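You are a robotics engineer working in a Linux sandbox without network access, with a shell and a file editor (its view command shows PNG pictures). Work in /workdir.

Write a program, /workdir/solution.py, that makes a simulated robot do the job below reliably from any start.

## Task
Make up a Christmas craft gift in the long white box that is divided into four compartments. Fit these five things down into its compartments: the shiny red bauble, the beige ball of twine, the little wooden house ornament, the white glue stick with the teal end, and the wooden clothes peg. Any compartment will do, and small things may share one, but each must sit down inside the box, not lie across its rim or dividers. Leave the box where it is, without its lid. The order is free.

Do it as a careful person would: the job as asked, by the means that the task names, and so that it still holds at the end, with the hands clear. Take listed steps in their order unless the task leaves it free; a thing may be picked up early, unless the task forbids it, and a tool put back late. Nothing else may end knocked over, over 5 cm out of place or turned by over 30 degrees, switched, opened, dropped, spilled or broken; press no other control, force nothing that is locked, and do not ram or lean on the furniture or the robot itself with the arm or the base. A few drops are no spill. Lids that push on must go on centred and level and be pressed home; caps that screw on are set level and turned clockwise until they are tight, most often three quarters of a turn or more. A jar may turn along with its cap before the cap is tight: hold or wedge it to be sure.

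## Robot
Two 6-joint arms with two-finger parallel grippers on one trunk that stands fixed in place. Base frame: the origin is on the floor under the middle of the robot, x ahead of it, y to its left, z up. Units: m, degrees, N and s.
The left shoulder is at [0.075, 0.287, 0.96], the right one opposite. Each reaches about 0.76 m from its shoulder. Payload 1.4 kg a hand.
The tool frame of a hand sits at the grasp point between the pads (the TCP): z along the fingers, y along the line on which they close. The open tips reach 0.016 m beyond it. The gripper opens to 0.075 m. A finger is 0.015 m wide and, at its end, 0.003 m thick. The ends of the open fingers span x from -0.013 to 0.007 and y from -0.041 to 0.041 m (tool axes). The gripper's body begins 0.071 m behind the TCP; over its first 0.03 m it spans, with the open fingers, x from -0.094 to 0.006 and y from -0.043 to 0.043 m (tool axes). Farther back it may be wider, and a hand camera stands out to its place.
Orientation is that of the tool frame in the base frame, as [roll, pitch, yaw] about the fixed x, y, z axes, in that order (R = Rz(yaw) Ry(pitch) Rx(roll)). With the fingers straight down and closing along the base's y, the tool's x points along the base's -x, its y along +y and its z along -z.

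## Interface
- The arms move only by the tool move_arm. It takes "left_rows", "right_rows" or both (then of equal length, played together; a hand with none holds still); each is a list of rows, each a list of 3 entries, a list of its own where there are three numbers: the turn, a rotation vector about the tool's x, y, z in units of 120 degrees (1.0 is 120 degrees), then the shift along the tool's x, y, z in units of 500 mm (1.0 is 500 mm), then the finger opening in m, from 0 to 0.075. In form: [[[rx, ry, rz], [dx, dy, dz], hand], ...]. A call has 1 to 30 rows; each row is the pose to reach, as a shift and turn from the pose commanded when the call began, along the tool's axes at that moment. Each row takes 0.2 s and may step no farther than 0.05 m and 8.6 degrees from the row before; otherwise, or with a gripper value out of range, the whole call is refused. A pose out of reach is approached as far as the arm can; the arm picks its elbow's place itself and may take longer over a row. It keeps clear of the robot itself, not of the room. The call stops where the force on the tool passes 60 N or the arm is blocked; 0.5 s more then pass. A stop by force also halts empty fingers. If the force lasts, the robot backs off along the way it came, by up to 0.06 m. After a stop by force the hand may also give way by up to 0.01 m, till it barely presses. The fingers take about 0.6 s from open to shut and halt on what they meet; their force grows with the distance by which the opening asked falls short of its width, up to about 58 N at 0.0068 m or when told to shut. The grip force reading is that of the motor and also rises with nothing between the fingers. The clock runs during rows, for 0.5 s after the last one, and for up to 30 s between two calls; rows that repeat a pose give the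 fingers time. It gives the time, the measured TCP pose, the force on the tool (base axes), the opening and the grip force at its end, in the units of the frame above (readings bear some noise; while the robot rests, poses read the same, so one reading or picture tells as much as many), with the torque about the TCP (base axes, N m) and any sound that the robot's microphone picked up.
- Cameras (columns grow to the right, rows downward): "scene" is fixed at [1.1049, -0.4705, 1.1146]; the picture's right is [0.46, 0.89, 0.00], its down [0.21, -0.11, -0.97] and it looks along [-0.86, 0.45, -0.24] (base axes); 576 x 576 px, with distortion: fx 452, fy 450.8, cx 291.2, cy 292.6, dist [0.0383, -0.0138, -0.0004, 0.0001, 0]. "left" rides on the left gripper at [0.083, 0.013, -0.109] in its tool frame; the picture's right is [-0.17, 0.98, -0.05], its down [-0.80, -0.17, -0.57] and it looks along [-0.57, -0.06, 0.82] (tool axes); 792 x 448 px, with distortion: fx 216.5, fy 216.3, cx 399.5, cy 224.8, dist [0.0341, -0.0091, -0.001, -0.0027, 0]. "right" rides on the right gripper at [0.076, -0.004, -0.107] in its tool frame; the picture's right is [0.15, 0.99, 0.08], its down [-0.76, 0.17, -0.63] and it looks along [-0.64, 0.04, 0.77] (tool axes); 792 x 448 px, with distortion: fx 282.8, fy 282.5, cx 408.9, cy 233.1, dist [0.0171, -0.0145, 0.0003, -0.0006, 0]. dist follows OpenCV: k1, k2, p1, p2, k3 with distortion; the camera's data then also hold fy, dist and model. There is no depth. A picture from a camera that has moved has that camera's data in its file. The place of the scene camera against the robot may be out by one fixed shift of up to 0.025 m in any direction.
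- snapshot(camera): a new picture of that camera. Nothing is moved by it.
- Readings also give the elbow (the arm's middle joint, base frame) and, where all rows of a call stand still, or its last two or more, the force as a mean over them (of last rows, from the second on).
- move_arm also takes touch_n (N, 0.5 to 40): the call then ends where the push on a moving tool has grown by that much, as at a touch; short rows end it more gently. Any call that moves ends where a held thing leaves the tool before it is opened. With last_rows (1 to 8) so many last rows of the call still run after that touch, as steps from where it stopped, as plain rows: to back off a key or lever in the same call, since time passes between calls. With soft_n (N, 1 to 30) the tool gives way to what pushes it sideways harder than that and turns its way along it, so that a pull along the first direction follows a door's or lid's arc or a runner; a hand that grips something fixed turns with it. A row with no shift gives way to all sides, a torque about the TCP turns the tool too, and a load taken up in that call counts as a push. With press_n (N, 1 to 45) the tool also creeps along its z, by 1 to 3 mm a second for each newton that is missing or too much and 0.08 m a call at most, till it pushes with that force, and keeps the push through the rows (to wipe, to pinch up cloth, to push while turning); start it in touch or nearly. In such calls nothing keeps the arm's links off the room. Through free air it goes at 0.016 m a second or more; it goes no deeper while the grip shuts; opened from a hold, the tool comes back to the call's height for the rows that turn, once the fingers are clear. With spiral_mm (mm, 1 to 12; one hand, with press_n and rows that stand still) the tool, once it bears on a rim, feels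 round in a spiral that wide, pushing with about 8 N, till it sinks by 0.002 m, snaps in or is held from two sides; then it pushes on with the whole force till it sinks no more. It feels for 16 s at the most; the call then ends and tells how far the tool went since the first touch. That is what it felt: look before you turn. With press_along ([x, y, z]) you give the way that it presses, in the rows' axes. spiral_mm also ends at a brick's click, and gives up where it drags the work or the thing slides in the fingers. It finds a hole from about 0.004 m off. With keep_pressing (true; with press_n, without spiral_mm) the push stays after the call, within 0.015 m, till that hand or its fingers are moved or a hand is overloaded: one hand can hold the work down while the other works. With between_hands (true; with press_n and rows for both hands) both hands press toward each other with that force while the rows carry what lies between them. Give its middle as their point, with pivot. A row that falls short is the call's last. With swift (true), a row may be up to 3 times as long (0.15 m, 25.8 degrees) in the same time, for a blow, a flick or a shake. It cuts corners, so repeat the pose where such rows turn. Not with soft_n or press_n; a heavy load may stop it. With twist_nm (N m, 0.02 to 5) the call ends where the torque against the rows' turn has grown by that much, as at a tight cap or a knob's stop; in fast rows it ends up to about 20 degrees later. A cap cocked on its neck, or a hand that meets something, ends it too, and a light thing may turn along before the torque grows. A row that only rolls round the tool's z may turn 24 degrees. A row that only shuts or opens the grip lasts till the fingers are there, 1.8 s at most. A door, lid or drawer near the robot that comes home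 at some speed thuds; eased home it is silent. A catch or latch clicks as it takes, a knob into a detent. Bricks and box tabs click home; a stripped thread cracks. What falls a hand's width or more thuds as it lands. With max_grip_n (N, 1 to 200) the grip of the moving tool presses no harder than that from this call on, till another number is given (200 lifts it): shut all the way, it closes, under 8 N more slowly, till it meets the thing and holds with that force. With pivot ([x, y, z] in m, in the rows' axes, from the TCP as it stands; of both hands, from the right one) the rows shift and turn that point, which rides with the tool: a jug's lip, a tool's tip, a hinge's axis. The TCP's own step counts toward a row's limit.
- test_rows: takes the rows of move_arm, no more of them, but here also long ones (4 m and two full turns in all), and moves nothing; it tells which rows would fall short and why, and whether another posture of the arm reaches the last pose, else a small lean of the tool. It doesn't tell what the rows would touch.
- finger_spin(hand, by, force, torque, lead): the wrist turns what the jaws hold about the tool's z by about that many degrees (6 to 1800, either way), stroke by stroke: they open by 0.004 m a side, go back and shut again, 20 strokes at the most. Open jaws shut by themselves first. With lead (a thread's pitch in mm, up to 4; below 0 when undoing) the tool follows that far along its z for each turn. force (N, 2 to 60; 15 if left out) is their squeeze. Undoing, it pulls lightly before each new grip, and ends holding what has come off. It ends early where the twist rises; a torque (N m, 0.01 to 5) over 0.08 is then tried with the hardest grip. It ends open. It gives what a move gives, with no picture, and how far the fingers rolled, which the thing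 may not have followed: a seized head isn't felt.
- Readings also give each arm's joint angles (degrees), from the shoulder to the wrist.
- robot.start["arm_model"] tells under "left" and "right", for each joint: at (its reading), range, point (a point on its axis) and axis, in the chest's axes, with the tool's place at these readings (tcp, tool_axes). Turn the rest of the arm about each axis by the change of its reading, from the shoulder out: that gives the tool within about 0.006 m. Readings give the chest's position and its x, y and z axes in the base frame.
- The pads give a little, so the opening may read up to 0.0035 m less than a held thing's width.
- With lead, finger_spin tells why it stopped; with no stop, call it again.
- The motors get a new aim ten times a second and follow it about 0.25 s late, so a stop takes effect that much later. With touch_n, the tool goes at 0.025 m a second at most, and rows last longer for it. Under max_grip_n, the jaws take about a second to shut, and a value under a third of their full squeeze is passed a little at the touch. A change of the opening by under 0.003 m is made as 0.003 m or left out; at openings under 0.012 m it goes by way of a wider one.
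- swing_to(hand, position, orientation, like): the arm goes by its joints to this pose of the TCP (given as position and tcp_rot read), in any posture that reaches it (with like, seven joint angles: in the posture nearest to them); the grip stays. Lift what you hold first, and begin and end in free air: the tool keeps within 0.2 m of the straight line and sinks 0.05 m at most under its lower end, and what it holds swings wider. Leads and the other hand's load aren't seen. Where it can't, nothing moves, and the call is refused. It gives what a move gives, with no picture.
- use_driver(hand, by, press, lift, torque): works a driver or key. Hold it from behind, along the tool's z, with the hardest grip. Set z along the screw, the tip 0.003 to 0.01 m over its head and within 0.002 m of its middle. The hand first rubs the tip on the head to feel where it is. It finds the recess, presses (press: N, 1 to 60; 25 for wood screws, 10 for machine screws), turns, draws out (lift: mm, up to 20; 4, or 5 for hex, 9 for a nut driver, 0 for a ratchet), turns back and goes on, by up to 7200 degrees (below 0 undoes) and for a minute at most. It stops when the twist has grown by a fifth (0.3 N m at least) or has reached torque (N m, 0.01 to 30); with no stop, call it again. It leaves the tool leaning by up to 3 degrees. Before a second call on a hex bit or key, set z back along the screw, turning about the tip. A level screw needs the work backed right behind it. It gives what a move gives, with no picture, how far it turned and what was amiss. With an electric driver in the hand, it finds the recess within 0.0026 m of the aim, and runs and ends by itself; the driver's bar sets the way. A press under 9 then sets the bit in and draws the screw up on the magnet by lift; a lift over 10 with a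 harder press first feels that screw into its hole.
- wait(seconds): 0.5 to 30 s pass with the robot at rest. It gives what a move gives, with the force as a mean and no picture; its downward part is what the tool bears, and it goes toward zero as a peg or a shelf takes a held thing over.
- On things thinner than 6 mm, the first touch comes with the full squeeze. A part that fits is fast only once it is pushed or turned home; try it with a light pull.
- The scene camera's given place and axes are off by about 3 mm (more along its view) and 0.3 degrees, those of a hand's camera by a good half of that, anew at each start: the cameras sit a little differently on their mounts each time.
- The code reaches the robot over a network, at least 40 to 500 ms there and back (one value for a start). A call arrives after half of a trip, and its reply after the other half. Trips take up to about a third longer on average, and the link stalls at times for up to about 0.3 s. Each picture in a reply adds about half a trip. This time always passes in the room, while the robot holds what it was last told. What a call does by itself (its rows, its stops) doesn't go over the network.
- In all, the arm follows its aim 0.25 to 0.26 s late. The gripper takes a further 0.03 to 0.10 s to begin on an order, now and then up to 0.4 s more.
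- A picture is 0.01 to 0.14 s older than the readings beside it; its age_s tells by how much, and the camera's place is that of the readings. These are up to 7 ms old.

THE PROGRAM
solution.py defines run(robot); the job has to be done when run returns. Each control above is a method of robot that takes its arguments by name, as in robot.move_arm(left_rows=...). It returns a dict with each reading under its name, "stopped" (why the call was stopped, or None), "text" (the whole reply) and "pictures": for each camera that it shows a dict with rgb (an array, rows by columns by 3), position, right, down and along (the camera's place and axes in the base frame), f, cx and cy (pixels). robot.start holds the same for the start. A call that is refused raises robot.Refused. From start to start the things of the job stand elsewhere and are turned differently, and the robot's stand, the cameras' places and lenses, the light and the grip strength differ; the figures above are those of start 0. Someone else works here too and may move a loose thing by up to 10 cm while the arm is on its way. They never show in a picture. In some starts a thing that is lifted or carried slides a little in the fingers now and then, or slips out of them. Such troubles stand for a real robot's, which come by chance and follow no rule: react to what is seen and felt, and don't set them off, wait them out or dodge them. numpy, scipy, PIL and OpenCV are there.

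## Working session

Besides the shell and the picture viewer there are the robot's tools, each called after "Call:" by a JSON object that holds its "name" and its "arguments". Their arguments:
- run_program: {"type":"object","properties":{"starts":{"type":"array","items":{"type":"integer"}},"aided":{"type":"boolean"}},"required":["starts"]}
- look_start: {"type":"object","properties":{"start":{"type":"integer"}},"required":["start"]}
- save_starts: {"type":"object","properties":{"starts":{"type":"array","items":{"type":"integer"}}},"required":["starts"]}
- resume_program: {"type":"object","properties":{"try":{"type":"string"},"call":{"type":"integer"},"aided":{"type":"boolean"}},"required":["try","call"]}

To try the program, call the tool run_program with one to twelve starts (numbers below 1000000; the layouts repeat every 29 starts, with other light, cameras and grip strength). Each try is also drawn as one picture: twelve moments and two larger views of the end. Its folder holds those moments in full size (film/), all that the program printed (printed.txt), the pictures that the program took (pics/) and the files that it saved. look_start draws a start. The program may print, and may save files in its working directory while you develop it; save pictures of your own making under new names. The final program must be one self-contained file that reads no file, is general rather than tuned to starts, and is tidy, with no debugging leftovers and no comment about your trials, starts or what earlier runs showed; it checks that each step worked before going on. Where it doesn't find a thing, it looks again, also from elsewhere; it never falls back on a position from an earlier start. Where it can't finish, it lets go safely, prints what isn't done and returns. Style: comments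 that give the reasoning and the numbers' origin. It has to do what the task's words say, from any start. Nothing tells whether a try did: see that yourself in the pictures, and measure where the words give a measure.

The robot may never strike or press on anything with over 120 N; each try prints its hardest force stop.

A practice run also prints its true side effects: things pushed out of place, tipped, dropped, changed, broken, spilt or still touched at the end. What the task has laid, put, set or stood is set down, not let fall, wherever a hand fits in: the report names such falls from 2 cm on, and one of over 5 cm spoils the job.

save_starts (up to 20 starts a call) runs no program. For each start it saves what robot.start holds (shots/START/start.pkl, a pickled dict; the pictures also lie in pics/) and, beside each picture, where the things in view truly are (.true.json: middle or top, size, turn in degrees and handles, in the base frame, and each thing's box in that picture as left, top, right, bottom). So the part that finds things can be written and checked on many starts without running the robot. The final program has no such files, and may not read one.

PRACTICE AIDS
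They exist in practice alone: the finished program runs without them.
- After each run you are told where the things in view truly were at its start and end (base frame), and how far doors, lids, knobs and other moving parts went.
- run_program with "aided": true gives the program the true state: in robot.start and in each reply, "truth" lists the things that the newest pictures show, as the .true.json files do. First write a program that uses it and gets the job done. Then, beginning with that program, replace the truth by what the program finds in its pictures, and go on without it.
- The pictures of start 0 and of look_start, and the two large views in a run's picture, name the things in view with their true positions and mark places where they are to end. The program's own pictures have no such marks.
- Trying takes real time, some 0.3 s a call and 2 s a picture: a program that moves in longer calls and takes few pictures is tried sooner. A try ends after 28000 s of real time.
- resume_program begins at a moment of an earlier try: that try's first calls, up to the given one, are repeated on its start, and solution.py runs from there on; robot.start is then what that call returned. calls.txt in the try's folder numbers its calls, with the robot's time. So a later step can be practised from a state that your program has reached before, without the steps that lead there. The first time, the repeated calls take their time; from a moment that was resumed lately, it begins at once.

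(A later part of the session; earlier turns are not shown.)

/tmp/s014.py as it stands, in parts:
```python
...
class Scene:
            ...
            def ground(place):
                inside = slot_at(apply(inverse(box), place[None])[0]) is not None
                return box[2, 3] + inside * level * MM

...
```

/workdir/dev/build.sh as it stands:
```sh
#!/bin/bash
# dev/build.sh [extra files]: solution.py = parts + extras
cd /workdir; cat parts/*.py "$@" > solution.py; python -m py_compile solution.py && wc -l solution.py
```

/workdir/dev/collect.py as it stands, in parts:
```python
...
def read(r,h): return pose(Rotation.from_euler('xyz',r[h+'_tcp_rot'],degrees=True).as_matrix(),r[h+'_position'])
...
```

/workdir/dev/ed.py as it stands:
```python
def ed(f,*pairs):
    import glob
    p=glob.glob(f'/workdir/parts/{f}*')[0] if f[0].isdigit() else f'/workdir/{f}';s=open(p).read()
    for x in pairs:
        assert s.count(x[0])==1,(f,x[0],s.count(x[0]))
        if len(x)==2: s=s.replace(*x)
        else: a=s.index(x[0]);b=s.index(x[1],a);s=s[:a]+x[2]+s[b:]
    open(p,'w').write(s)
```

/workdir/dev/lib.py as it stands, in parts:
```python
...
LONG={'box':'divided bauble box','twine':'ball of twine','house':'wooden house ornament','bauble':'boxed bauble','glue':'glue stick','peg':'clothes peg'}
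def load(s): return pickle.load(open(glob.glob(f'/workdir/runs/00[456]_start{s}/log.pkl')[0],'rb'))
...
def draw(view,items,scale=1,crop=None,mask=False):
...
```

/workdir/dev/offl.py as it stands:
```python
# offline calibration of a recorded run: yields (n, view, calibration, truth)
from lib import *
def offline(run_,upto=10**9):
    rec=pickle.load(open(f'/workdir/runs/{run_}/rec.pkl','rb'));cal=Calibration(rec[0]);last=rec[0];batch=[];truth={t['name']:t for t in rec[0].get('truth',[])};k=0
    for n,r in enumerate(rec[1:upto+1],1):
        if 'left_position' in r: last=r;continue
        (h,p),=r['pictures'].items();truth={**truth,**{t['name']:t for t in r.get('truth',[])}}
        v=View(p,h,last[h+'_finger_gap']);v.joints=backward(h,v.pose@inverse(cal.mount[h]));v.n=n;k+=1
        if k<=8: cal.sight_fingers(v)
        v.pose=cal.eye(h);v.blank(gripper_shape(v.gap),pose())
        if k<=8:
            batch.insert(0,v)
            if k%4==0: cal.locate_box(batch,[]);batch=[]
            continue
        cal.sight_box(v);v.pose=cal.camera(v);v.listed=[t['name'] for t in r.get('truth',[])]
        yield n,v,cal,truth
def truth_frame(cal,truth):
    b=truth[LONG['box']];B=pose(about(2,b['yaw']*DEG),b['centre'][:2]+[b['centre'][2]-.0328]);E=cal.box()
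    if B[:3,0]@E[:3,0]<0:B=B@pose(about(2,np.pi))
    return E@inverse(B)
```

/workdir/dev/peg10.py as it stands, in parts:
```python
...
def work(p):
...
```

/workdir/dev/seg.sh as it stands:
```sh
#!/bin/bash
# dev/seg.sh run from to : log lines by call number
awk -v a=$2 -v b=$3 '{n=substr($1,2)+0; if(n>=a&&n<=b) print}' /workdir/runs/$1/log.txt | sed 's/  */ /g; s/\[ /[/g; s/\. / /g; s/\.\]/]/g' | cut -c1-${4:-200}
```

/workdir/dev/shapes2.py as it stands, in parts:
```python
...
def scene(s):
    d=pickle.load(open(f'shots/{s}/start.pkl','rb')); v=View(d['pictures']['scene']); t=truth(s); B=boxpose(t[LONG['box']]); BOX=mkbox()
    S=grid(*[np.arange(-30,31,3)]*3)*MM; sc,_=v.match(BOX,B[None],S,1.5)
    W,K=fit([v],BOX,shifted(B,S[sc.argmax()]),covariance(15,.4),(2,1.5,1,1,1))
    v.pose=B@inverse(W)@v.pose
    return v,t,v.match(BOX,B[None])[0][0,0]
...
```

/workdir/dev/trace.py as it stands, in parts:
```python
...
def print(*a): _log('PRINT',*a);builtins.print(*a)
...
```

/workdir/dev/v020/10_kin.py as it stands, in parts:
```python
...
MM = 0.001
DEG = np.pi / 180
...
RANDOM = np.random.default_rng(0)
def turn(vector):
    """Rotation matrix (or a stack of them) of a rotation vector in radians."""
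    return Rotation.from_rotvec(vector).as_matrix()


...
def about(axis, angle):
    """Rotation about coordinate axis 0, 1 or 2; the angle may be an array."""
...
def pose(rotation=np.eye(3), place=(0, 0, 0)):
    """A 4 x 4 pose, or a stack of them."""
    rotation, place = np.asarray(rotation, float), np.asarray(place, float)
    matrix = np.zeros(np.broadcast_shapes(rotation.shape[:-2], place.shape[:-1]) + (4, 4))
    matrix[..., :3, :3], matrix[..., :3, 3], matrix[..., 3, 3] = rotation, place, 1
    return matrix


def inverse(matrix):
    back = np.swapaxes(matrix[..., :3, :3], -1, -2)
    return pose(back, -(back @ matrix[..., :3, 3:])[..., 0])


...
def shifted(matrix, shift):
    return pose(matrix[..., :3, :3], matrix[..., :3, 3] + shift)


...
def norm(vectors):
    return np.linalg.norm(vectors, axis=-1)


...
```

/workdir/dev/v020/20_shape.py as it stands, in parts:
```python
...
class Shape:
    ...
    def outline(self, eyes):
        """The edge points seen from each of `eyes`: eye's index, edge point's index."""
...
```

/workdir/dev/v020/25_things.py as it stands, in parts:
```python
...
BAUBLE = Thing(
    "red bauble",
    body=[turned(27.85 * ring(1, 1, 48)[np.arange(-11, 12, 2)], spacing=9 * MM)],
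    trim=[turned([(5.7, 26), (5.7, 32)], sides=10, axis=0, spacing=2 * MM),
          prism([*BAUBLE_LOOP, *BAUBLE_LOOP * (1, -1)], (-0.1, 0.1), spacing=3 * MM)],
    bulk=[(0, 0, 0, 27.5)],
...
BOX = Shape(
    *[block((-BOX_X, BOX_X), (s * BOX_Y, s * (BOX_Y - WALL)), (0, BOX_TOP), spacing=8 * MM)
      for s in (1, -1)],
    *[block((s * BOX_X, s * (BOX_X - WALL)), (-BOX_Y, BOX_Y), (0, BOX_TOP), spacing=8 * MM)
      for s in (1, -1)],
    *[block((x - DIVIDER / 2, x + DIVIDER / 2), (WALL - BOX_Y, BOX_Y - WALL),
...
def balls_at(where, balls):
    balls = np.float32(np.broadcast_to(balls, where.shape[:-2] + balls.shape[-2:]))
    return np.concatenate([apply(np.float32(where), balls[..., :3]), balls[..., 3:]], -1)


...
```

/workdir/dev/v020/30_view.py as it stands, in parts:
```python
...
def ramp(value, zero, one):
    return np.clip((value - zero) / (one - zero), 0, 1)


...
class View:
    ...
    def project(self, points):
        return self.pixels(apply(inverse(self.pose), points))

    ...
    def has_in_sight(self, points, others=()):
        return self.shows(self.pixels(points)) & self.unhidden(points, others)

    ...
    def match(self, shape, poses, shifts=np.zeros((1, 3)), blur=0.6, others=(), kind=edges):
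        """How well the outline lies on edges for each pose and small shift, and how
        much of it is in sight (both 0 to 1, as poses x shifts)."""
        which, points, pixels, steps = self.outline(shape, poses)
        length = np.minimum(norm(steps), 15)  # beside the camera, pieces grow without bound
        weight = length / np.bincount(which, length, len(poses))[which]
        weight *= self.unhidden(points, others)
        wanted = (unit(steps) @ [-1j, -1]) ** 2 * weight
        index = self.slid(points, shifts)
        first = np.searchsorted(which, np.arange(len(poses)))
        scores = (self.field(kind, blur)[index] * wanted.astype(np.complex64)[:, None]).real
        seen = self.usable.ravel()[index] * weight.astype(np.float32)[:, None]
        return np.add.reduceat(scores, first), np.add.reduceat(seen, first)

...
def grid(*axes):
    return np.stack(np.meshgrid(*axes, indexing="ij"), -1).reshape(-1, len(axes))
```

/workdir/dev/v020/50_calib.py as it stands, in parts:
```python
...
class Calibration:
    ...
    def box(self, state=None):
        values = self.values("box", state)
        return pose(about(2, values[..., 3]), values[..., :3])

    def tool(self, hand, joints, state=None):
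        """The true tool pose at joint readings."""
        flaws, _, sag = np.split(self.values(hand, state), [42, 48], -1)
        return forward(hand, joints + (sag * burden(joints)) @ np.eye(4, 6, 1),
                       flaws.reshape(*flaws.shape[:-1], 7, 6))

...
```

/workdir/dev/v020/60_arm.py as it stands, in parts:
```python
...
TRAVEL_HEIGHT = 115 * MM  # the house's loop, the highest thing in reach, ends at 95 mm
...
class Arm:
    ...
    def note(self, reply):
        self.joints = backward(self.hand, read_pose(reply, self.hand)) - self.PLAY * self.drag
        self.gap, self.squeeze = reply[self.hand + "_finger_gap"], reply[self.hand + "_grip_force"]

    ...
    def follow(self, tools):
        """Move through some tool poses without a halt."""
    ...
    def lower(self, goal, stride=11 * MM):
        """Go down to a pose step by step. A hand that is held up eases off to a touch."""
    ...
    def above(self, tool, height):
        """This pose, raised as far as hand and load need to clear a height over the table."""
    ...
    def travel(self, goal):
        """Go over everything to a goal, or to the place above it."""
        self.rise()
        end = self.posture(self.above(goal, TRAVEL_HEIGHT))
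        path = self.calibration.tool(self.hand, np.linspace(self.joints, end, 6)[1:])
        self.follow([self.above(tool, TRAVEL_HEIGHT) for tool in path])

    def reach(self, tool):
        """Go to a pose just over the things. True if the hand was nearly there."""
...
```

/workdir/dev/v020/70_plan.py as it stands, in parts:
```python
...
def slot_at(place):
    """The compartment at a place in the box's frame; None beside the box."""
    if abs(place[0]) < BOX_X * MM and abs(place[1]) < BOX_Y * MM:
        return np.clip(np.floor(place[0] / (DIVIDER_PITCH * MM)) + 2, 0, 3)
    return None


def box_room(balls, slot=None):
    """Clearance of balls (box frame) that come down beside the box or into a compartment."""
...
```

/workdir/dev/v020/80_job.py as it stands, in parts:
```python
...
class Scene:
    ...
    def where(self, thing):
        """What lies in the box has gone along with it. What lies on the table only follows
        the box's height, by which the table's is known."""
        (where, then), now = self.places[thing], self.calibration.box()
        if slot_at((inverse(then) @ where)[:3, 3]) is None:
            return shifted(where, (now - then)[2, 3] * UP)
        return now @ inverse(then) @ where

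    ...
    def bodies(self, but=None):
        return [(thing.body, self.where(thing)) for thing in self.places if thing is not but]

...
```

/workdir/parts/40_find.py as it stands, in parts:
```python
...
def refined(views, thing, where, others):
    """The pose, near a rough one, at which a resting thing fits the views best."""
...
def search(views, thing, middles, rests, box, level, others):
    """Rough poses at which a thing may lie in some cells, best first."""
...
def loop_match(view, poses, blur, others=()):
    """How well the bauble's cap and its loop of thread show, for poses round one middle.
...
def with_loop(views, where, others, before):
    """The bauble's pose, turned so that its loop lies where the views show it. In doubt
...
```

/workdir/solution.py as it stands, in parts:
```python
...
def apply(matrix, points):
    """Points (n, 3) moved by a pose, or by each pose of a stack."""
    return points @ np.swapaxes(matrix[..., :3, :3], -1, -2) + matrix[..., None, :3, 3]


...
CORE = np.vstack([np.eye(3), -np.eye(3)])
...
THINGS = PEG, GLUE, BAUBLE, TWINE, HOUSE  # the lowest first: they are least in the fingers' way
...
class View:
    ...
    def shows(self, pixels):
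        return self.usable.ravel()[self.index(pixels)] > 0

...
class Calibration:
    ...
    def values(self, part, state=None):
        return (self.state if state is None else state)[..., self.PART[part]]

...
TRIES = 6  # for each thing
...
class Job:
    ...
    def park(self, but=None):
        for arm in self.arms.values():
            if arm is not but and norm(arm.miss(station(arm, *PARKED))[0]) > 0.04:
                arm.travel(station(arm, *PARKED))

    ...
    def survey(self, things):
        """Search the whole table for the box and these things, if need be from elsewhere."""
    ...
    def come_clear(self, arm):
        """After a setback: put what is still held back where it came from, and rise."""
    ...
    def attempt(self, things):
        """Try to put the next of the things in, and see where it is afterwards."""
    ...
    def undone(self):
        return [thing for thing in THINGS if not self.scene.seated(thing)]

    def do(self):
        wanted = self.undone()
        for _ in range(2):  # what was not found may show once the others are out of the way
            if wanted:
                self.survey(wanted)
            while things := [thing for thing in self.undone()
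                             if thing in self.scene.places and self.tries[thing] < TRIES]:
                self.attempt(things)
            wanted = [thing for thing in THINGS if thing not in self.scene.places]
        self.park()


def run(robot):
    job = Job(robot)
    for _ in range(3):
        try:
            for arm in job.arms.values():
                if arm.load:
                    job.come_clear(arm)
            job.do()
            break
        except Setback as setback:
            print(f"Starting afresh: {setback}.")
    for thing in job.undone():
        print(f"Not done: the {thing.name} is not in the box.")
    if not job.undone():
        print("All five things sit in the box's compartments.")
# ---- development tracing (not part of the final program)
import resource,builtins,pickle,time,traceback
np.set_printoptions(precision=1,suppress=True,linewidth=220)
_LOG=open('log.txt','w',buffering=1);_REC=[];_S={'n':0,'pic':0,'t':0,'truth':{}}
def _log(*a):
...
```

```bash
cd /workdir/dev && python - <<'E'
from ed import ed
ed('60',('''        self.aim = self.goal = self.joints
''','''        self.aim = self.goal = self.joints
        self.adrift = False  # after a call that was cut short, `aim` is only a guess
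'''),
('''        self.load = self.grasp = None  # the thing held, and its pose in the tool's frame
''','''        # The thing held, its pose in the tool's frame, and the tool's when it was taken.
        self.load = self.grasp = self.source = None
'''),
('''            self.aim = self.joints if short else batch[-1]  # cut short, it holds where it is
''','''            self.aim = self.joints if short else batch[-1]
            self.adrift |= bool(short)
'''),
('''        self.follow([self.above(tool, TRAVEL_HEIGHT) for tool in path])
''','''        path = [self.above(tool, TRAVEL_HEIGHT) for tool in path]
        was_adrift, self.adrift = self.adrift, False
        self.follow(path)
        if was_adrift and not self.adrift:  # in free air, the arm shows what it was told
            self.aim, self.goal = self.aim + self.joints - self.goal, self.joints
            self.follow(path[-1:])
'''))
ed('80',('''                back = self.scene.where(arm.load) @ inverse(arm.grasp)
                arm.reach(arm.above(back, 30 * MM))
                arm.lower(back)
''','''                arm.travel(arm.source)
                arm.lower(arm.source)
'''),
('''        arm.load, arm.grasp = thing, shifted(way.grasp, short @ way.pick[:3, :3] * (1, 0, 1))
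''','''        arm.load, arm.source = thing, arm.tool()
        arm.grasp = shifted(way.grasp, short @ way.pick[:3, :3] * (1, 0, 1))
'''))
E
python - <<'E'
import pickle,glob
for d in sorted(glob.glob('/workdir/runs/020_*')):
    rec=pickle.load(open(d+'/rec.pkl','rb'));last=None;print(d)
    for n,r in enumerate(rec):
        for t in r.get('truth',[]):
            if t['name']=='boxed bauble' and t!=last and t['foot_top_z'][0]<.78:
                last=t;print('  ',n,t['centre'],t['yaw'],t.get('tilt'),t['foot_top_z'],'centre over ball middle %.0f'%((t['centre'][2]-t['foot_top_z'][0]-.028)*1000))
E
```

```text
/workdir/runs/020_start87
   0 [0.416, -0.256, 0.796] -89.0 80 [0.76, 0.832] centre over ball middle 8
   151 [0.445, -0.038, 0.793] -169.0 98 [0.747, 0.838] centre over ball middle 18
   208 [0.446, -0.038, 0.793] -169.0 98 [0.747, 0.838] centre over ball middle 18
   277 [0.446, -0.037, 0.793] -168.0 98 [0.747, 0.838] centre over ball middle 18
/workdir/runs/020_start88
   0 [0.481, -0.17, 0.797] -88.0 80 [0.762, 0.833] centre over ball middle 7
   164 [0.48, -0.174, 0.794] -104.0 88 [0.765, 0.823] centre over ball middle 1
   202 [0.455, 0.153, 0.789] 55.0 110 [0.737, 0.841] centre over ball middle 24
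   376 [0.455, 0.153, 0.789] 55.0 110 [0.738, 0.841] centre over ball middle 23
   387 [0.449, 0.152, 0.791] 63.0 107 [0.741, 0.84] centre over ball middle 22
   407 [0.448, 0.152, 0.791] 65.0 106 [0.742, 0.84] centre over ball middle 21
   431 [0.45, 0.143, 0.791] 71.0 106 [0.739, 0.842] centre over ball middle 24
/workdir/runs/020_start89
   0 [0.433, -0.257, 0.79] -97.0 80 [0.754, 0.825] centre over ball middle 8
   179 [0.655, -0.11, 0.777] -1.0 111 [0.73, 0.824] centre over ball middle 19
   323 [0.524, -0.2, 0.777] -100.0 111 [0.727, 0.828] centre over ball middle 22
/workdir/runs/020_start90
   0 [0.485, -0.189, 0.798] -85.0 80 [0.763, 0.834] centre over ball middle 7
   135 [0.425, 0.153, 0.812] 2.0 54 [0.758, 0.867] centre over ball middle 26
   164 [0.439, 0.151, 0.812] 3.0 53 [0.752, 0.872] centre over ball middle 32
/workdir/runs/020_start92
   0 [0.378, -0.33, 0.791] -97.0 80 [0.756, 0.827] centre over ball middle 7
   192 [0.514, -0.057, 0.807] -164.0 49 [0.748, 0.866] centre over ball middle 31
   304 [0.511, -0.057, 0.807] -164.0 49 [0.748, 0.866] centre over ball middle 31
   416 [0.51, -0.057, 0.807] -164.0 49 [0.749, 0.865] centre over ball middle 30
/workdir/runs/020_start95
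   0 [0.415, -0.211, 0.799] -90.0 80 [0.764, 0.835] centre over ball middle 7
   179 [0.448, -0.094, 0.788] 86.0 109 [0.745, 0.831] centre over ball middle 15
   240 [0.415, 0.072, 0.799] 151.0 92 [0.764, 0.833] centre over ball middle 7
   304 [0.418, 0.071, 0.798] 147.0 92 [0.764, 0.833] centre over ball middle 6
   331 [0.418, 0.071, 0.799] 148.0 92 [0.765, 0.832] centre over ball middle 6
```

```bash
cd /workdir && dev/seg.sh 020_start89 170 296 200 | grep -E "find red|in hand|PRINT|grip|held"
```

```text
[171 442s] grip 0.0 gap 53.8 17.2 at [-144.3 -161.5 27.1]
[175 456s] grip 0.0 gap 0.0 0.1 at [-9.5 -44.7 146.8]
[175 456s] PRINT The red bauble: DEV DROP at [-9.5 -44.7 146.8].
[179 461s] find red bauble [179] (0.042, 0.75) -> 0.08 [-3.9 -42 140 ] rpy[34 12 -103] ERR [-107.5 28.4 116.5] 0s
[179 461s] find red bauble [179] (0.126, 0.75) -> 0.93 [78.3 -92.8 24.7] rpy[113 -77 115] ERR [-22.4 4.6 28.5] 2s
[181 475s] find red bauble [181] (0.02, 0.45) -> 0.95 [77.7 -93.2 24.7] rpy[7 -65 45] ERR [-13.9 6.4 26.9] 2s
[181 475s] find red bauble [181] (0.02, 0.45) -> 0.94 [77.7 -93.2 24.7] rpy[7 -64 44] ERR [-13.6 6.4 26.8] 2s
[185 485s] find red bauble [185] (0.02, 0.45) -> 1.17 [76.6 -92.6 26 ] rpy[4 -58 57] ERR [-15.2 10.4 26.8] 2s
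[185 485s] find red bauble [181, 185] (0.02, 0.45) -> 1.04 [77.7 -93 25.1] rpy[-3 -68 52] ERR [-15.4 6.6 27.8] 4s
[190 498s] find red bauble [190] (0.02, 0.45) -> 1.16 [77.1 -92.5 26.1] rpy[20 -48 43] ERR [-10.1 10.6 24.6] 2s
[190 498s] find red bauble [181, 185, 190] (0.02, 0.45) -> 1.08 [77.5 -92.9 25.3] rpy[27 -35 29] ERR [-4.4 8.8 19.8] 6s
[196 514s] find red bauble [196] (0.02, 0.45) -> 1.05 [77.5 -92.8 24.6] rpy[7 -58 50] ERR [-13 9.1 25.5] 2s
[196 514s] find red bauble [181, 185, 190, 196] (0.02, 0.45) -> 1.07 [77.9 -93 25.2] rpy[-0 -55 46] ERR [-11.5 9.2 25.5] 8s
[201 531s] find red bauble [201] (0.02, 0.45) -> 1.15 [77.1 -92.4 26.4] rpy[16 -48 41] ERR [-9.6 10.4 24.7] 2s
[201 531s] find red bauble [181, 185, 190, 196, 201] (0.02, 0.45) -> 1.07 [78 -93.4 25 ] rpy[23 -36 29] ERR [-4.2 8.3 19.9] 9s
[214 562s] grip 0.0 gap 54.0 16.2 at [77.4 -93.6 36.6]
[221 575s] in hand pic 221 0.73 seen 1.00 moved [-6.4 -0 -0.7] [-0 90 0]
[221 575s] held red bauble [41.8 -24.3 115.2] rpy[80 -30 77] ERR [-6 8.3 28 ] ray [8.5 -3.7 -3.7]
[232 592s] in hand pic 232 0.86 seen 1.00 moved [-0.3 -0.1 0.3] [0 2 -0]
[232 592s] held red bauble [33.3 -28.5 118.1] rpy[82 -9 87] ERR [-6.7 14.9 21.9] ray [9 -3.2 -2.8]
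[250 614s] in hand pic 250 0.83 seen 1.00 moved [-0.3 0.1 0 ] [0 0 0]
[250 614s] held red bauble [33.4 -31 116.9] rpy[83 -9 87] ERR [-7.1 14.6 21.7] ray [9 -3.2 -2.9]
[265 631s] in hand pic 265 0.86 seen 1.00 moved [-0.3 -0 -0.2] [0 0 0]
[265 631s] held red bauble [28.1 -28.4 105.2] rpy[85 -9 87] ERR [-7.8 15.1 21.8] ray [8.9 -3.2 -3.2]
[282 653s] in hand pic 282 0.86 seen 1.00 moved [-0.1 -0.1 -0.3] [0 0 0]
[282 653s] held red bauble [29.8 -30.8 104.5] rpy[83 -9 87] ERR [-5.5 14.6 23.3] ray [9 -3.3 -2.9]
[295 672s] PRINT The red bauble: it did not go down into its compartment.
[296 674s] grip 0.0 gap 54.0 16.3 at [30.2 -26.2 143.7]
```

```bash
cd /workdir/dev && cat > lp1.py <<'E'
from offl import *
ims=[];out=[]
for n,v,cal,truth in offline('020_start89',202):
    if n<179: continue
    t=truth[LONG['bauble']];T=truth_frame(cal,truth)@pose(about(2,t['yaw']*DEG)@about(1,(t['tilt']-90)*DEG),t['centre'])@pose(place=(-.023,0,0));o=[(BOX,cal.box())]
    T=pose(T[:3,:3],refined([v],BAUBLE,T,o)[:3,3]);W=with_loop([v],T,o,None)
    cands=T@pose(turn(RANDOM.normal(0,3*DEG,(300,3)))@about(0,RANDOM.uniform(0,np.pi,300)));s=loop_match(v,cands,1.5,o);Tb=cands[s.argmax()]
    print(n,'true',s.max(),'found',loop_match(v,W[None],1.5,o),W[:3,0])
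    c=v.project(T[None,:3,3])[0];ims.append(np.vstack([draw(v,[],2,(c,90)),draw(v,[(BAUBLE.shape,Tb,(255,0,0)),(BAUBLE.shape,W,(0,255,0))],2,(c,90))]))
cv2.imwrite('/tmp/m.png',cv2.resize(np.hstack(ims),None,fx=.7,fy=.7,interpolation=cv2.INTER_AREA))
E
python lp1.py
```

```text
179 true 0.004119314253330231 found [0.13] [-0.16  0.17  0.97]
181 true -0.0006832380541181432 found [0.23] [0.23 0.36 0.9 ]
185 true 0.015242017498023008 found [0.24] [0.16 0.51 0.85]
190 true 0.04925916716456413 found [0.14] [0.38 0.55 0.74]
196 true 0.02660512551665306 found [0.19] [0.18 0.46 0.87]
201 true 0.00859212875366211 found [0.1] [ 0.03 -0.98 -0.19]
```

View /tmp/m.png

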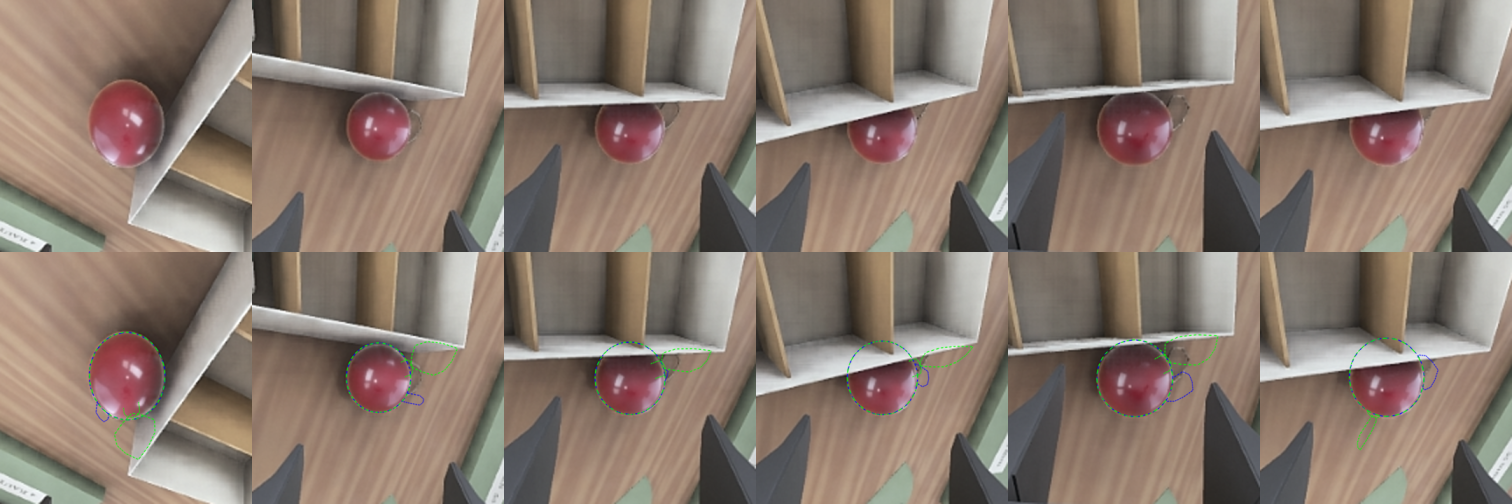

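```bash
cd /workdir/dev && cat t_loop2.py; cat mk_loop.py | head -30; ls -la cand | head
```

```text
from lib import *
D=sum([pickle.load(open(f,'rb')) for f in sorted(glob.glob('/tmp/loop?.pkl'))],[]);ims=[];res=[]
for run,n,pic,P,us,box,T in D:
    v=View(pic);v.pose=P;v.usable=us;oth=[(BOX,box)];t=time.time()
    W=with_loop([v],T,oth,None);e=np.arccos(min(1,W[:3,0]@T[:3,0]))/DEG
    res.append(f"{run[9:]}/{n}{'B' if slot_at((inverse(box)@T)[:3,3]) is not None else ''}:{e:.0f}")
    im=draw(v,[(BAUBLE.shape,W,(0,255,0))][:1],1.25,(v.project(T[None,:3,3])[0],90));cv2.putText(im,res[-1],(2,12),0,.45,(255,255,0));ims.append(im)
print(*res,time.time()-t);mont(ims,'/tmp/m.png',7)
from replay import *
OUT=[]
for run in sys.argv[2:]:
    V,cal,R=views(run)
    import re
    used=sorted({int(m.group(1)) for m in re.finditer(r'find red bauble \[(\d+)\]',open(f'/workdir/runs/{run}/log.txt').read())})
    for n in used:
        v=V[n];t=v.truth.get('boxed bauble')
        if not t: continue
        tb=[x.truth[LONG['box']] for k,x in V.items() if k<=n and LONG['box'] in x.truth][-1];B=boxpose(tb)
        if B[:3,0]@v.box[:3,0]<0: B=B@pose(about(2,np.pi))
        T=v.box@inverse(B)@pose(about(2,t['yaw']*DEG)@about(1,(t['tilt']-90)*DEG),t['centre'])@pose(place=(-.0235,0,0))
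        sh=grid(*[np.arange(-12,13,1.5)*MM]*2,[0]);oth=[(BOX,v.box)]
        T=shifted(T,sh[v.match(BAUBLE.body,T[None],sh,1,oth)[0].argmax()]);T[:3,3]=refined([v],BAUBLE,T,oth)[:3,3]
        OUT.append((run,n,R.rec[n]['pictures'][v.hand],v.pose,v.usable,v.box,T))
pickle.dump(OUT,open(sys.argv[1],'wb'))
total 759544
drwxr-xr-x 2 agent agent     4096 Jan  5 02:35 .
drwxr-xr-x 5 agent agent     4096 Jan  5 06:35 ..
-rw-r--r-- 1 agent agent 72490557 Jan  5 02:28 011_start1.pkl
-rw-r--r-- 1 agent agent 81020800 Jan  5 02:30 011_start2.pkl
-rw-r--r-- 1 agent agent 61136331 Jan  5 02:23 012_start11.pkl
-rw-r--r-- 1 agent agent 51196720 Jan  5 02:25 012_start15.pkl
-rw-r--r-- 1 agent agent 44089066 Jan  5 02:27 012_start18.pkl
-rw-r--r-- 1 agent agent 48351540 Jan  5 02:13 012_start3.pkl
-rw-r--r-- 1 agent agent 51208528 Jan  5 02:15 012_start4.pkl
```

```bash
cd /workdir/dev && ls /tmp/loop?.pkl && python t_loop2.py && python - <<'E'
from ed import ed
ed('10',('from contextlib import suppress\n','from contextlib import suppress\nfrom copy import copy\n'))
ed('30',('''    def edges(self):''','''    def without_edges(self, shape, where):
        """A copy that leaves out the pixels along a shape's edges."""
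        view = copy(self)
        view.usable, view.fields = self.usable.copy(), {}
        _, points, pixels, steps = self.outline(shape, where[None])
        pieces = np.stack([pixels - steps / 2, pixels + steps / 2], 1)[self.has_in_sight(points)]
        cv2.polylines(view.usable, list(pieces.round().astype(np.int32)), False, 0, 5)
        return view

    def edges(self):'''))
ed('40',('def with_loop(views, where, others, before):','        best = turns[np','''def with_loop(views, where, box, others, before):
    """The bauble's pose, turned so that its loop lies where the views show it. In doubt it
    points the way it did before, and lies low: at a dip of 22 degrees it is on the ground."""
    views = [view.without_edges(BOX, box) for view in views]  # they look like threads
    heading, dip, roll = DEG * grid(np.arange(0, 360, 8), np.arange(-82, 23, 8), (0, 45, 90, 135)).T
    turns = about(2, heading) @ about(1, dip) @ about(0, roll)
    for blur in 4, 3, 2, 1.5, 1.5:
        poses = pose(turns, where[:3, 3])
        score = np.concatenate([sum(loop_match(view, some, blur, others) for view in views)
                                for some in np.split(poses, len(poses) // 60)])
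        score -= 0.06 * len(views) * ramp(turns[:, 2, 0], 0.25, 0.7)
        if before is not None and norm((before - where)[:3, 3]) < 20 * MM:
            score += 0.1 * ramp(turns[:, :, 0] @ before[:3, 0], 0.8, 1)
'''),
('angles = np.arange(-90, 91, 2) * DEG','angles = np.arange(-50, 51, 2) * DEG'))
ed('80',('''            self.note(thing, with_loop(views, found, others, before) if thing is BAUBLE else found)
''','''            if thing is BAUBLE:
                found = with_loop(views, found, box, others, before)
            self.note(thing, found)
'''),
('''        others = [(BOX, self.calibration.box())] + self.bodies(thing)
        best, found''','''        box = self.calibration.box()
        others = [(BOX, box)] + self.bodies(thing)
        best, found'''))
E
sed -i 's/with_loop(\[v\],T,oth,None)/with_loop([v],T,box,oth,None)/' t_loop2.py; sed -i 's/with_loop(\[v\],T,o,None)/with_loop([v],T,cal.box(),o,None)/' lp1.py; python t_loop2.py; python lp1.py
```

```text
/tmp/loopA.pkl
/tmp/loopB.pkl
3/104:4 3/109:3 3/146B:21 4/96:9 4/103:65 4/138B:85 6/127:1 6/132:2 6/163B:22 6/165B:46 7/99:0 7/104:7 7/158B:17 7/160B:13 11/106:3 11/114:0 11/201:5 11/203:13 11/208:9 11/252B:26 11/254B:29 11/256B:36 15/105:55 15/110:2 15/149B:26 18/97:0 18/104:3 18/137B:28 1.4072341918945312
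3/104:4 3/109:3 3/146B:19 4/96:9 4/103:1 4/138B:8 6/127:2 6/132:2 6/163B:22 6/165B:46 7/99:0 7/104:8 7/158B:16 7/160B:13 11/106:2 11/114:0 11/201:5 11/203:13 11/208:10 11/252B:26 11/254B:28 11/256B:36 15/105:5 15/110:2 15/149B:27 18/97:0 18/104:3 18/137B:25 1.3163869380950928
179 true 0.004119314253330231 found [0.17] [0.02 0.99 0.17]
181 true -0.0006832380541181432 found [0.12] [0.03 0.96 0.28]
185 true 0.015242017498023008 found [0.07] [0.2  0.98 0.06]
190 true 0.04925916716456413 found [0.14] [ 0.1  -0.99 -0.1 ]
196 true 0.02660512551665306 found [0.1] [ 0.16 -0.94 -0.32]
201 true 0.00859212875366211 found [0.1] [-0.96  0.27 -0.05]
```

```bash
cd /workdir/dev && python - <<'E'
from ed import ed
ed('40',('''        score -= 0.06 * len(views) * ramp(turns[:, 2, 0], 0.25, 0.7)
''','''        score -= len(views) * (0.06 * ramp(turns[:, 2, 0], 0.25, 0.7)
                               + in_wall(BAUBLE.loop, poses, box))
'''),
('def possible(thing, where, box):','def search(','''def in_wall(balls, poses, box):
    """Which poses round one place put balls well into a wall. Nothing can lie there,
    though the box's straight edges fit many an outline."""
    spots = inverse(box) @ poses
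    return box_room(balls_at(spots, balls), slot_at(spots[0, :3, 3])) < -7 * MM


'''),
('if possible(thing, where, box)]','if not in_wall(thing.bulk, where[None], box)]'))
E
cat >> lp1.py <<'E'
E
python - <<'E'
s=open('/workdir/dev/lp1.py').read()
s=s.replace("    c=v.project","    out.append(v);W=with_loop(out,T,cal.box(),o,None);print('   all',W[:3,0])\n    c=v.project")
open('/workdir/dev/lp1.py','w').write(s)
E
python t_loop2.py; python lp1.py
```

```text
3/104:4 3/109:3 3/146B:19 4/96:9 4/103:1 4/138B:8 6/127:2 6/132:2 6/163B:22 6/165B:46 7/99:0 7/104:8 7/158B:15 7/160B:14 11/106:2 11/114:0 11/201:5 11/203:13 11/208:10 11/252B:26 11/254B:28 11/256B:36 15/105:5 15/110:2 15/149B:27 18/97:0 18/104:3 18/137B:25 1.371025800704956
179 true 0.004119314253330231 found [0.13] [-0.76 -0.17  0.62]
   all [-0.77 -0.18  0.61]
181 true -0.005399150773882866 found [0.07] [0.82 0.58 0.03]
   all [0.82 0.57 0.06]
185 true 0.03197415358807222 found [0.1] [ 0.11 -0.96 -0.26]
   all [ 0.74  0.62 -0.26]
190 true 0.046584971249103546 found [0.14] [ 0.07 -0.99 -0.13]
   all [ 0.74  0.63 -0.25]
196 true 0.036492858082056046 found [0.12] [ 0.88  0.26 -0.4 ]
   all [ 0.09 -0.96 -0.26]
201 true 0.02392645613898134 found [0.09] [ 0.03 -0.98 -0.19]
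   all [ 0.72  0.65 -0.24]
```

View /tmp/m.png

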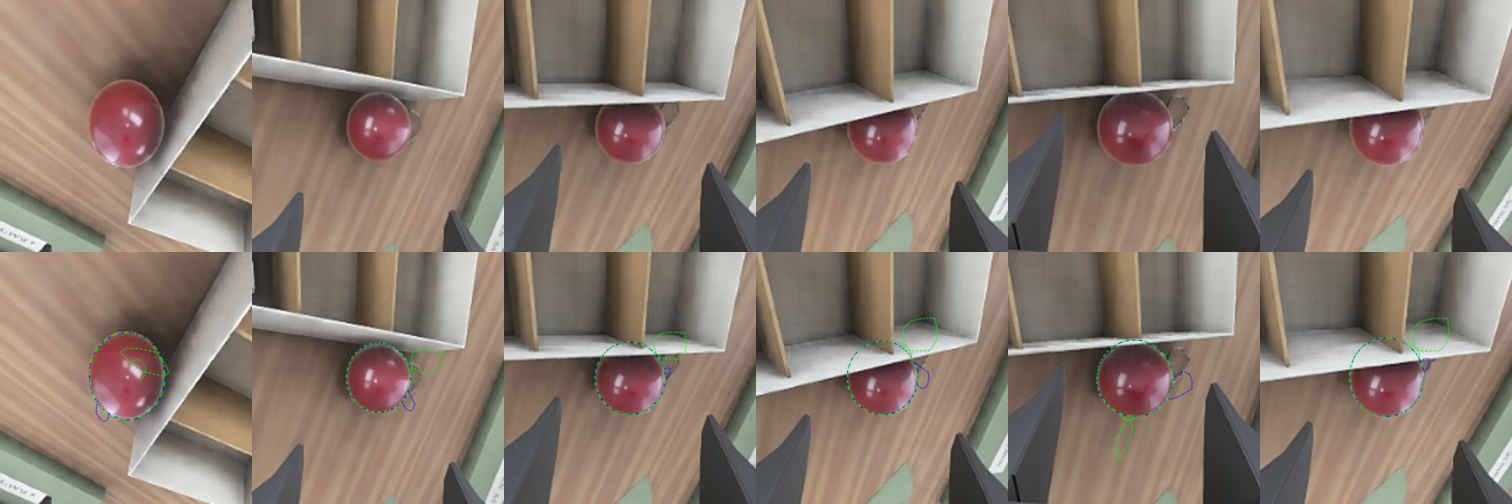

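```bash
cd /workdir && ls runs/020_start90 | grep -v jpg | head -20; cat runs/020_start90/printed.txt | head -30; cat parts/*.py | awk 'length>100{print FILENAME": "NR": "length": "$0}'
```

```text
aims.pkl
calls.txt
film
film.png
log.txt
pics
printed.txt
rec.pkl
solution.py
The clothes peg: DEV DROP at [-123.3 -152.1   82.2].
The glue stick: DEV DROP at [ -8.2 -47.4 119.6].
The red bauble: DEV DROP at [-89.   -6.3 151.3].
The ball of twine: DEV DROP at [ 88.8  18.9 145.5].
The wooden house: DEV DROP at [-23.  259.8 108.5].
All five things sit in the box's compartments.
-: 366: 102:         thick = np.interp(z, levels[[0, -1]], thicks[[0, -1]])  # its back meets a wall as if straight
-: 1378: 103:         tool = upright @ pose(about(2, 30 * DEG * skew ** 3) @ about(0, 30 * DEG * tip ** 3)) @ leaning
-: 1654: 101:         framed = arm.view.shows(arm.view.pixels(apply(inverse(cameras), where[:3, 3] + 0.05 * CORE)))
-: 1788: 102:             lowest = apply(inverse(self.calibration.box()) @ where, arm.load.body.corners)[:, 2].min()
```

```bash
cd /workdir/dev && cat > ../parts/00_doc.py <<'E'
"""Fit a bauble, a ball of twine, a wooden house, a glue stick and a clothes peg down
into the compartments of a long white box.

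1. Both hand cameras survey the table. The box's outline tells where the box is, and also
   how far the hands truly lie from their readings (Calibration).
2. The five things are found by laying models of them on the pictures (Scene).
3. For each thing, a hand, a grip and a compartment are chosen that leave room for the
   fingers and for the things still to come (Planner).
4. The hand closes in under its camera, checks its grip, lines the thing up over its
   compartment, lowers it step by step and lets go once it is down. Then it looks whether
   the thing sits there. What was moved or slipped is looked for and taken again (Job).

Lengths are in m and angles in radians, except where a table says mm and degrees.
"""
E
python - <<'E'
from ed import ed
ed('25',('''        thick = np.interp(z, levels[[0, -1]], thicks[[0, -1]])  # its back meets a wall as if straight
''','''        # Its hollow outer side meets a wall as if it were straight.
        thick = np.interp(z, levels[[0, -1]], thicks[[0, -1]])
'''))
ed('70',('''        tool = upright @ pose(about(2, 30 * DEG * skew ** 3) @ about(0, 30 * DEG * tip ** 3)) @ leaning
''','''        askew = pose(about(2, 30 * DEG * skew ** 3) @ about(0, 30 * DEG * tip ** 3))
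        tool = upright @ askew @ leaning
'''))
ed('80',('''        framed = arm.view.shows(arm.view.pixels(apply(inverse(cameras), where[:3, 3] + 0.05 * CORE)))
''','''        surroundings = apply(inverse(cameras), where[:3, 3] + 0.05 * CORE)
        framed = arm.view.shows(arm.view.pixels(surroundings))
'''),
('''            lowest = apply(inverse(self.calibration.box()) @ where, arm.load.body.corners)[:, 2].min()
''','''            lowest = apply(where, arm.load.body.corners)[:, 2].min() - self.calibration.box()[2, 3]
'''),
('    def do(self):','    for thing in job.undone():\n        print(f"Not done','''    def do(self):
        wanted = self.undone()
        for _ in range(2):  # what was not found may show once the others are out of the way
            if wanted:
                self.survey(wanted)
            while things := [thing for thing in self.undone()
                             if thing in self.scene.places and self.tries[thing] < TRIES]:
                self.attempt(things)
            wanted = [thing for thing in THINGS if thing not in self.scene.places]

    def stand_back(self):
        """End with both hands empty and clear of the work."""
        for arm in self.arms.values():
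            with suppress(Setback):
                if arm.load:
                    self.come_clear(arm)
        with suppress(Setback):
            self.park()


def run(robot):
    job = Job(robot)
    for _ in range(3):
        try:
            job.do()
            break
        except (Setback, ValueError, IndexError) as trouble:  # the last two: a degenerate sight
            print(f"Starting afresh: {trouble}.")
        finally:
            job.stand_back()
'''))
E
cd /workdir && dev/build.sh && python - <<'E'
import ast,collections,re
src=open('/workdir/solution.py').read();t=ast.parse(src)
words=collections.Counter(n.id if isinstance(n,ast.Name) else n.attr for n in ast.walk(t) if isinstance(n,(ast.Name,ast.Attribute)) and isinstance(n.ctx,ast.Load))
for n in ast.walk(t):
    if isinstance(n,(ast.FunctionDef,ast.ClassDef)) and not words[n.name] and n.name not in('run','__init__'): print('unused def',n.name)
    if isinstance(n,ast.Attribute) and isinstance(n.ctx,ast.Store) and not words[n.attr]: print('unused attr',n.attr,n.lineno)
    if isinstance(n,ast.Name) and isinstance(n.ctx,ast.Store) and not words[n.id] and n.id!='_': print('unused',n.id,n.lineno)
    if isinstance(n,ast.FunctionDef):
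        loads={m.id for m in ast.walk(n) if isinstance(m,ast.Name) and isinstance(m.ctx,ast.Load)}
        for m in ast.walk(n):
            nm=m.id if isinstance(m,ast.Name) else m.arg if isinstance(m,ast.arg) else None
            if nm and nm not in loads and nm!='_': print('unused local',n.name,nm)
print([i+1 for i,l in enumerate(src.splitlines()) if len(l)>100]); print([src[:m.start()].count('\n')+1 for m in re.finditer(r'\n\n\n\n+',src)])
E
```

```text
1903 solution.py
unused local match pixels
[]
[654]
```

```bash
cd /workdir/dev && python - <<'E'
from ed import ed
ed('30',('which, points, pixels, steps = self.outline(shape, poses)','which, points, _, steps = self.outline(shape, poses)'))
p='/workdir/parts/30_view.py';s=open(p).read();open(p,'w').write(s.rstrip('\n')+'\n')
E
cd /workdir && dev/build.sh dev/trace.py; pgrep -a python; free -m
```

```text
1979 solution.py
               total        used        free      shared  buff/cache   available
Mem:            3984         348        3534          13         338        3636
Swap:              0           0           0
```

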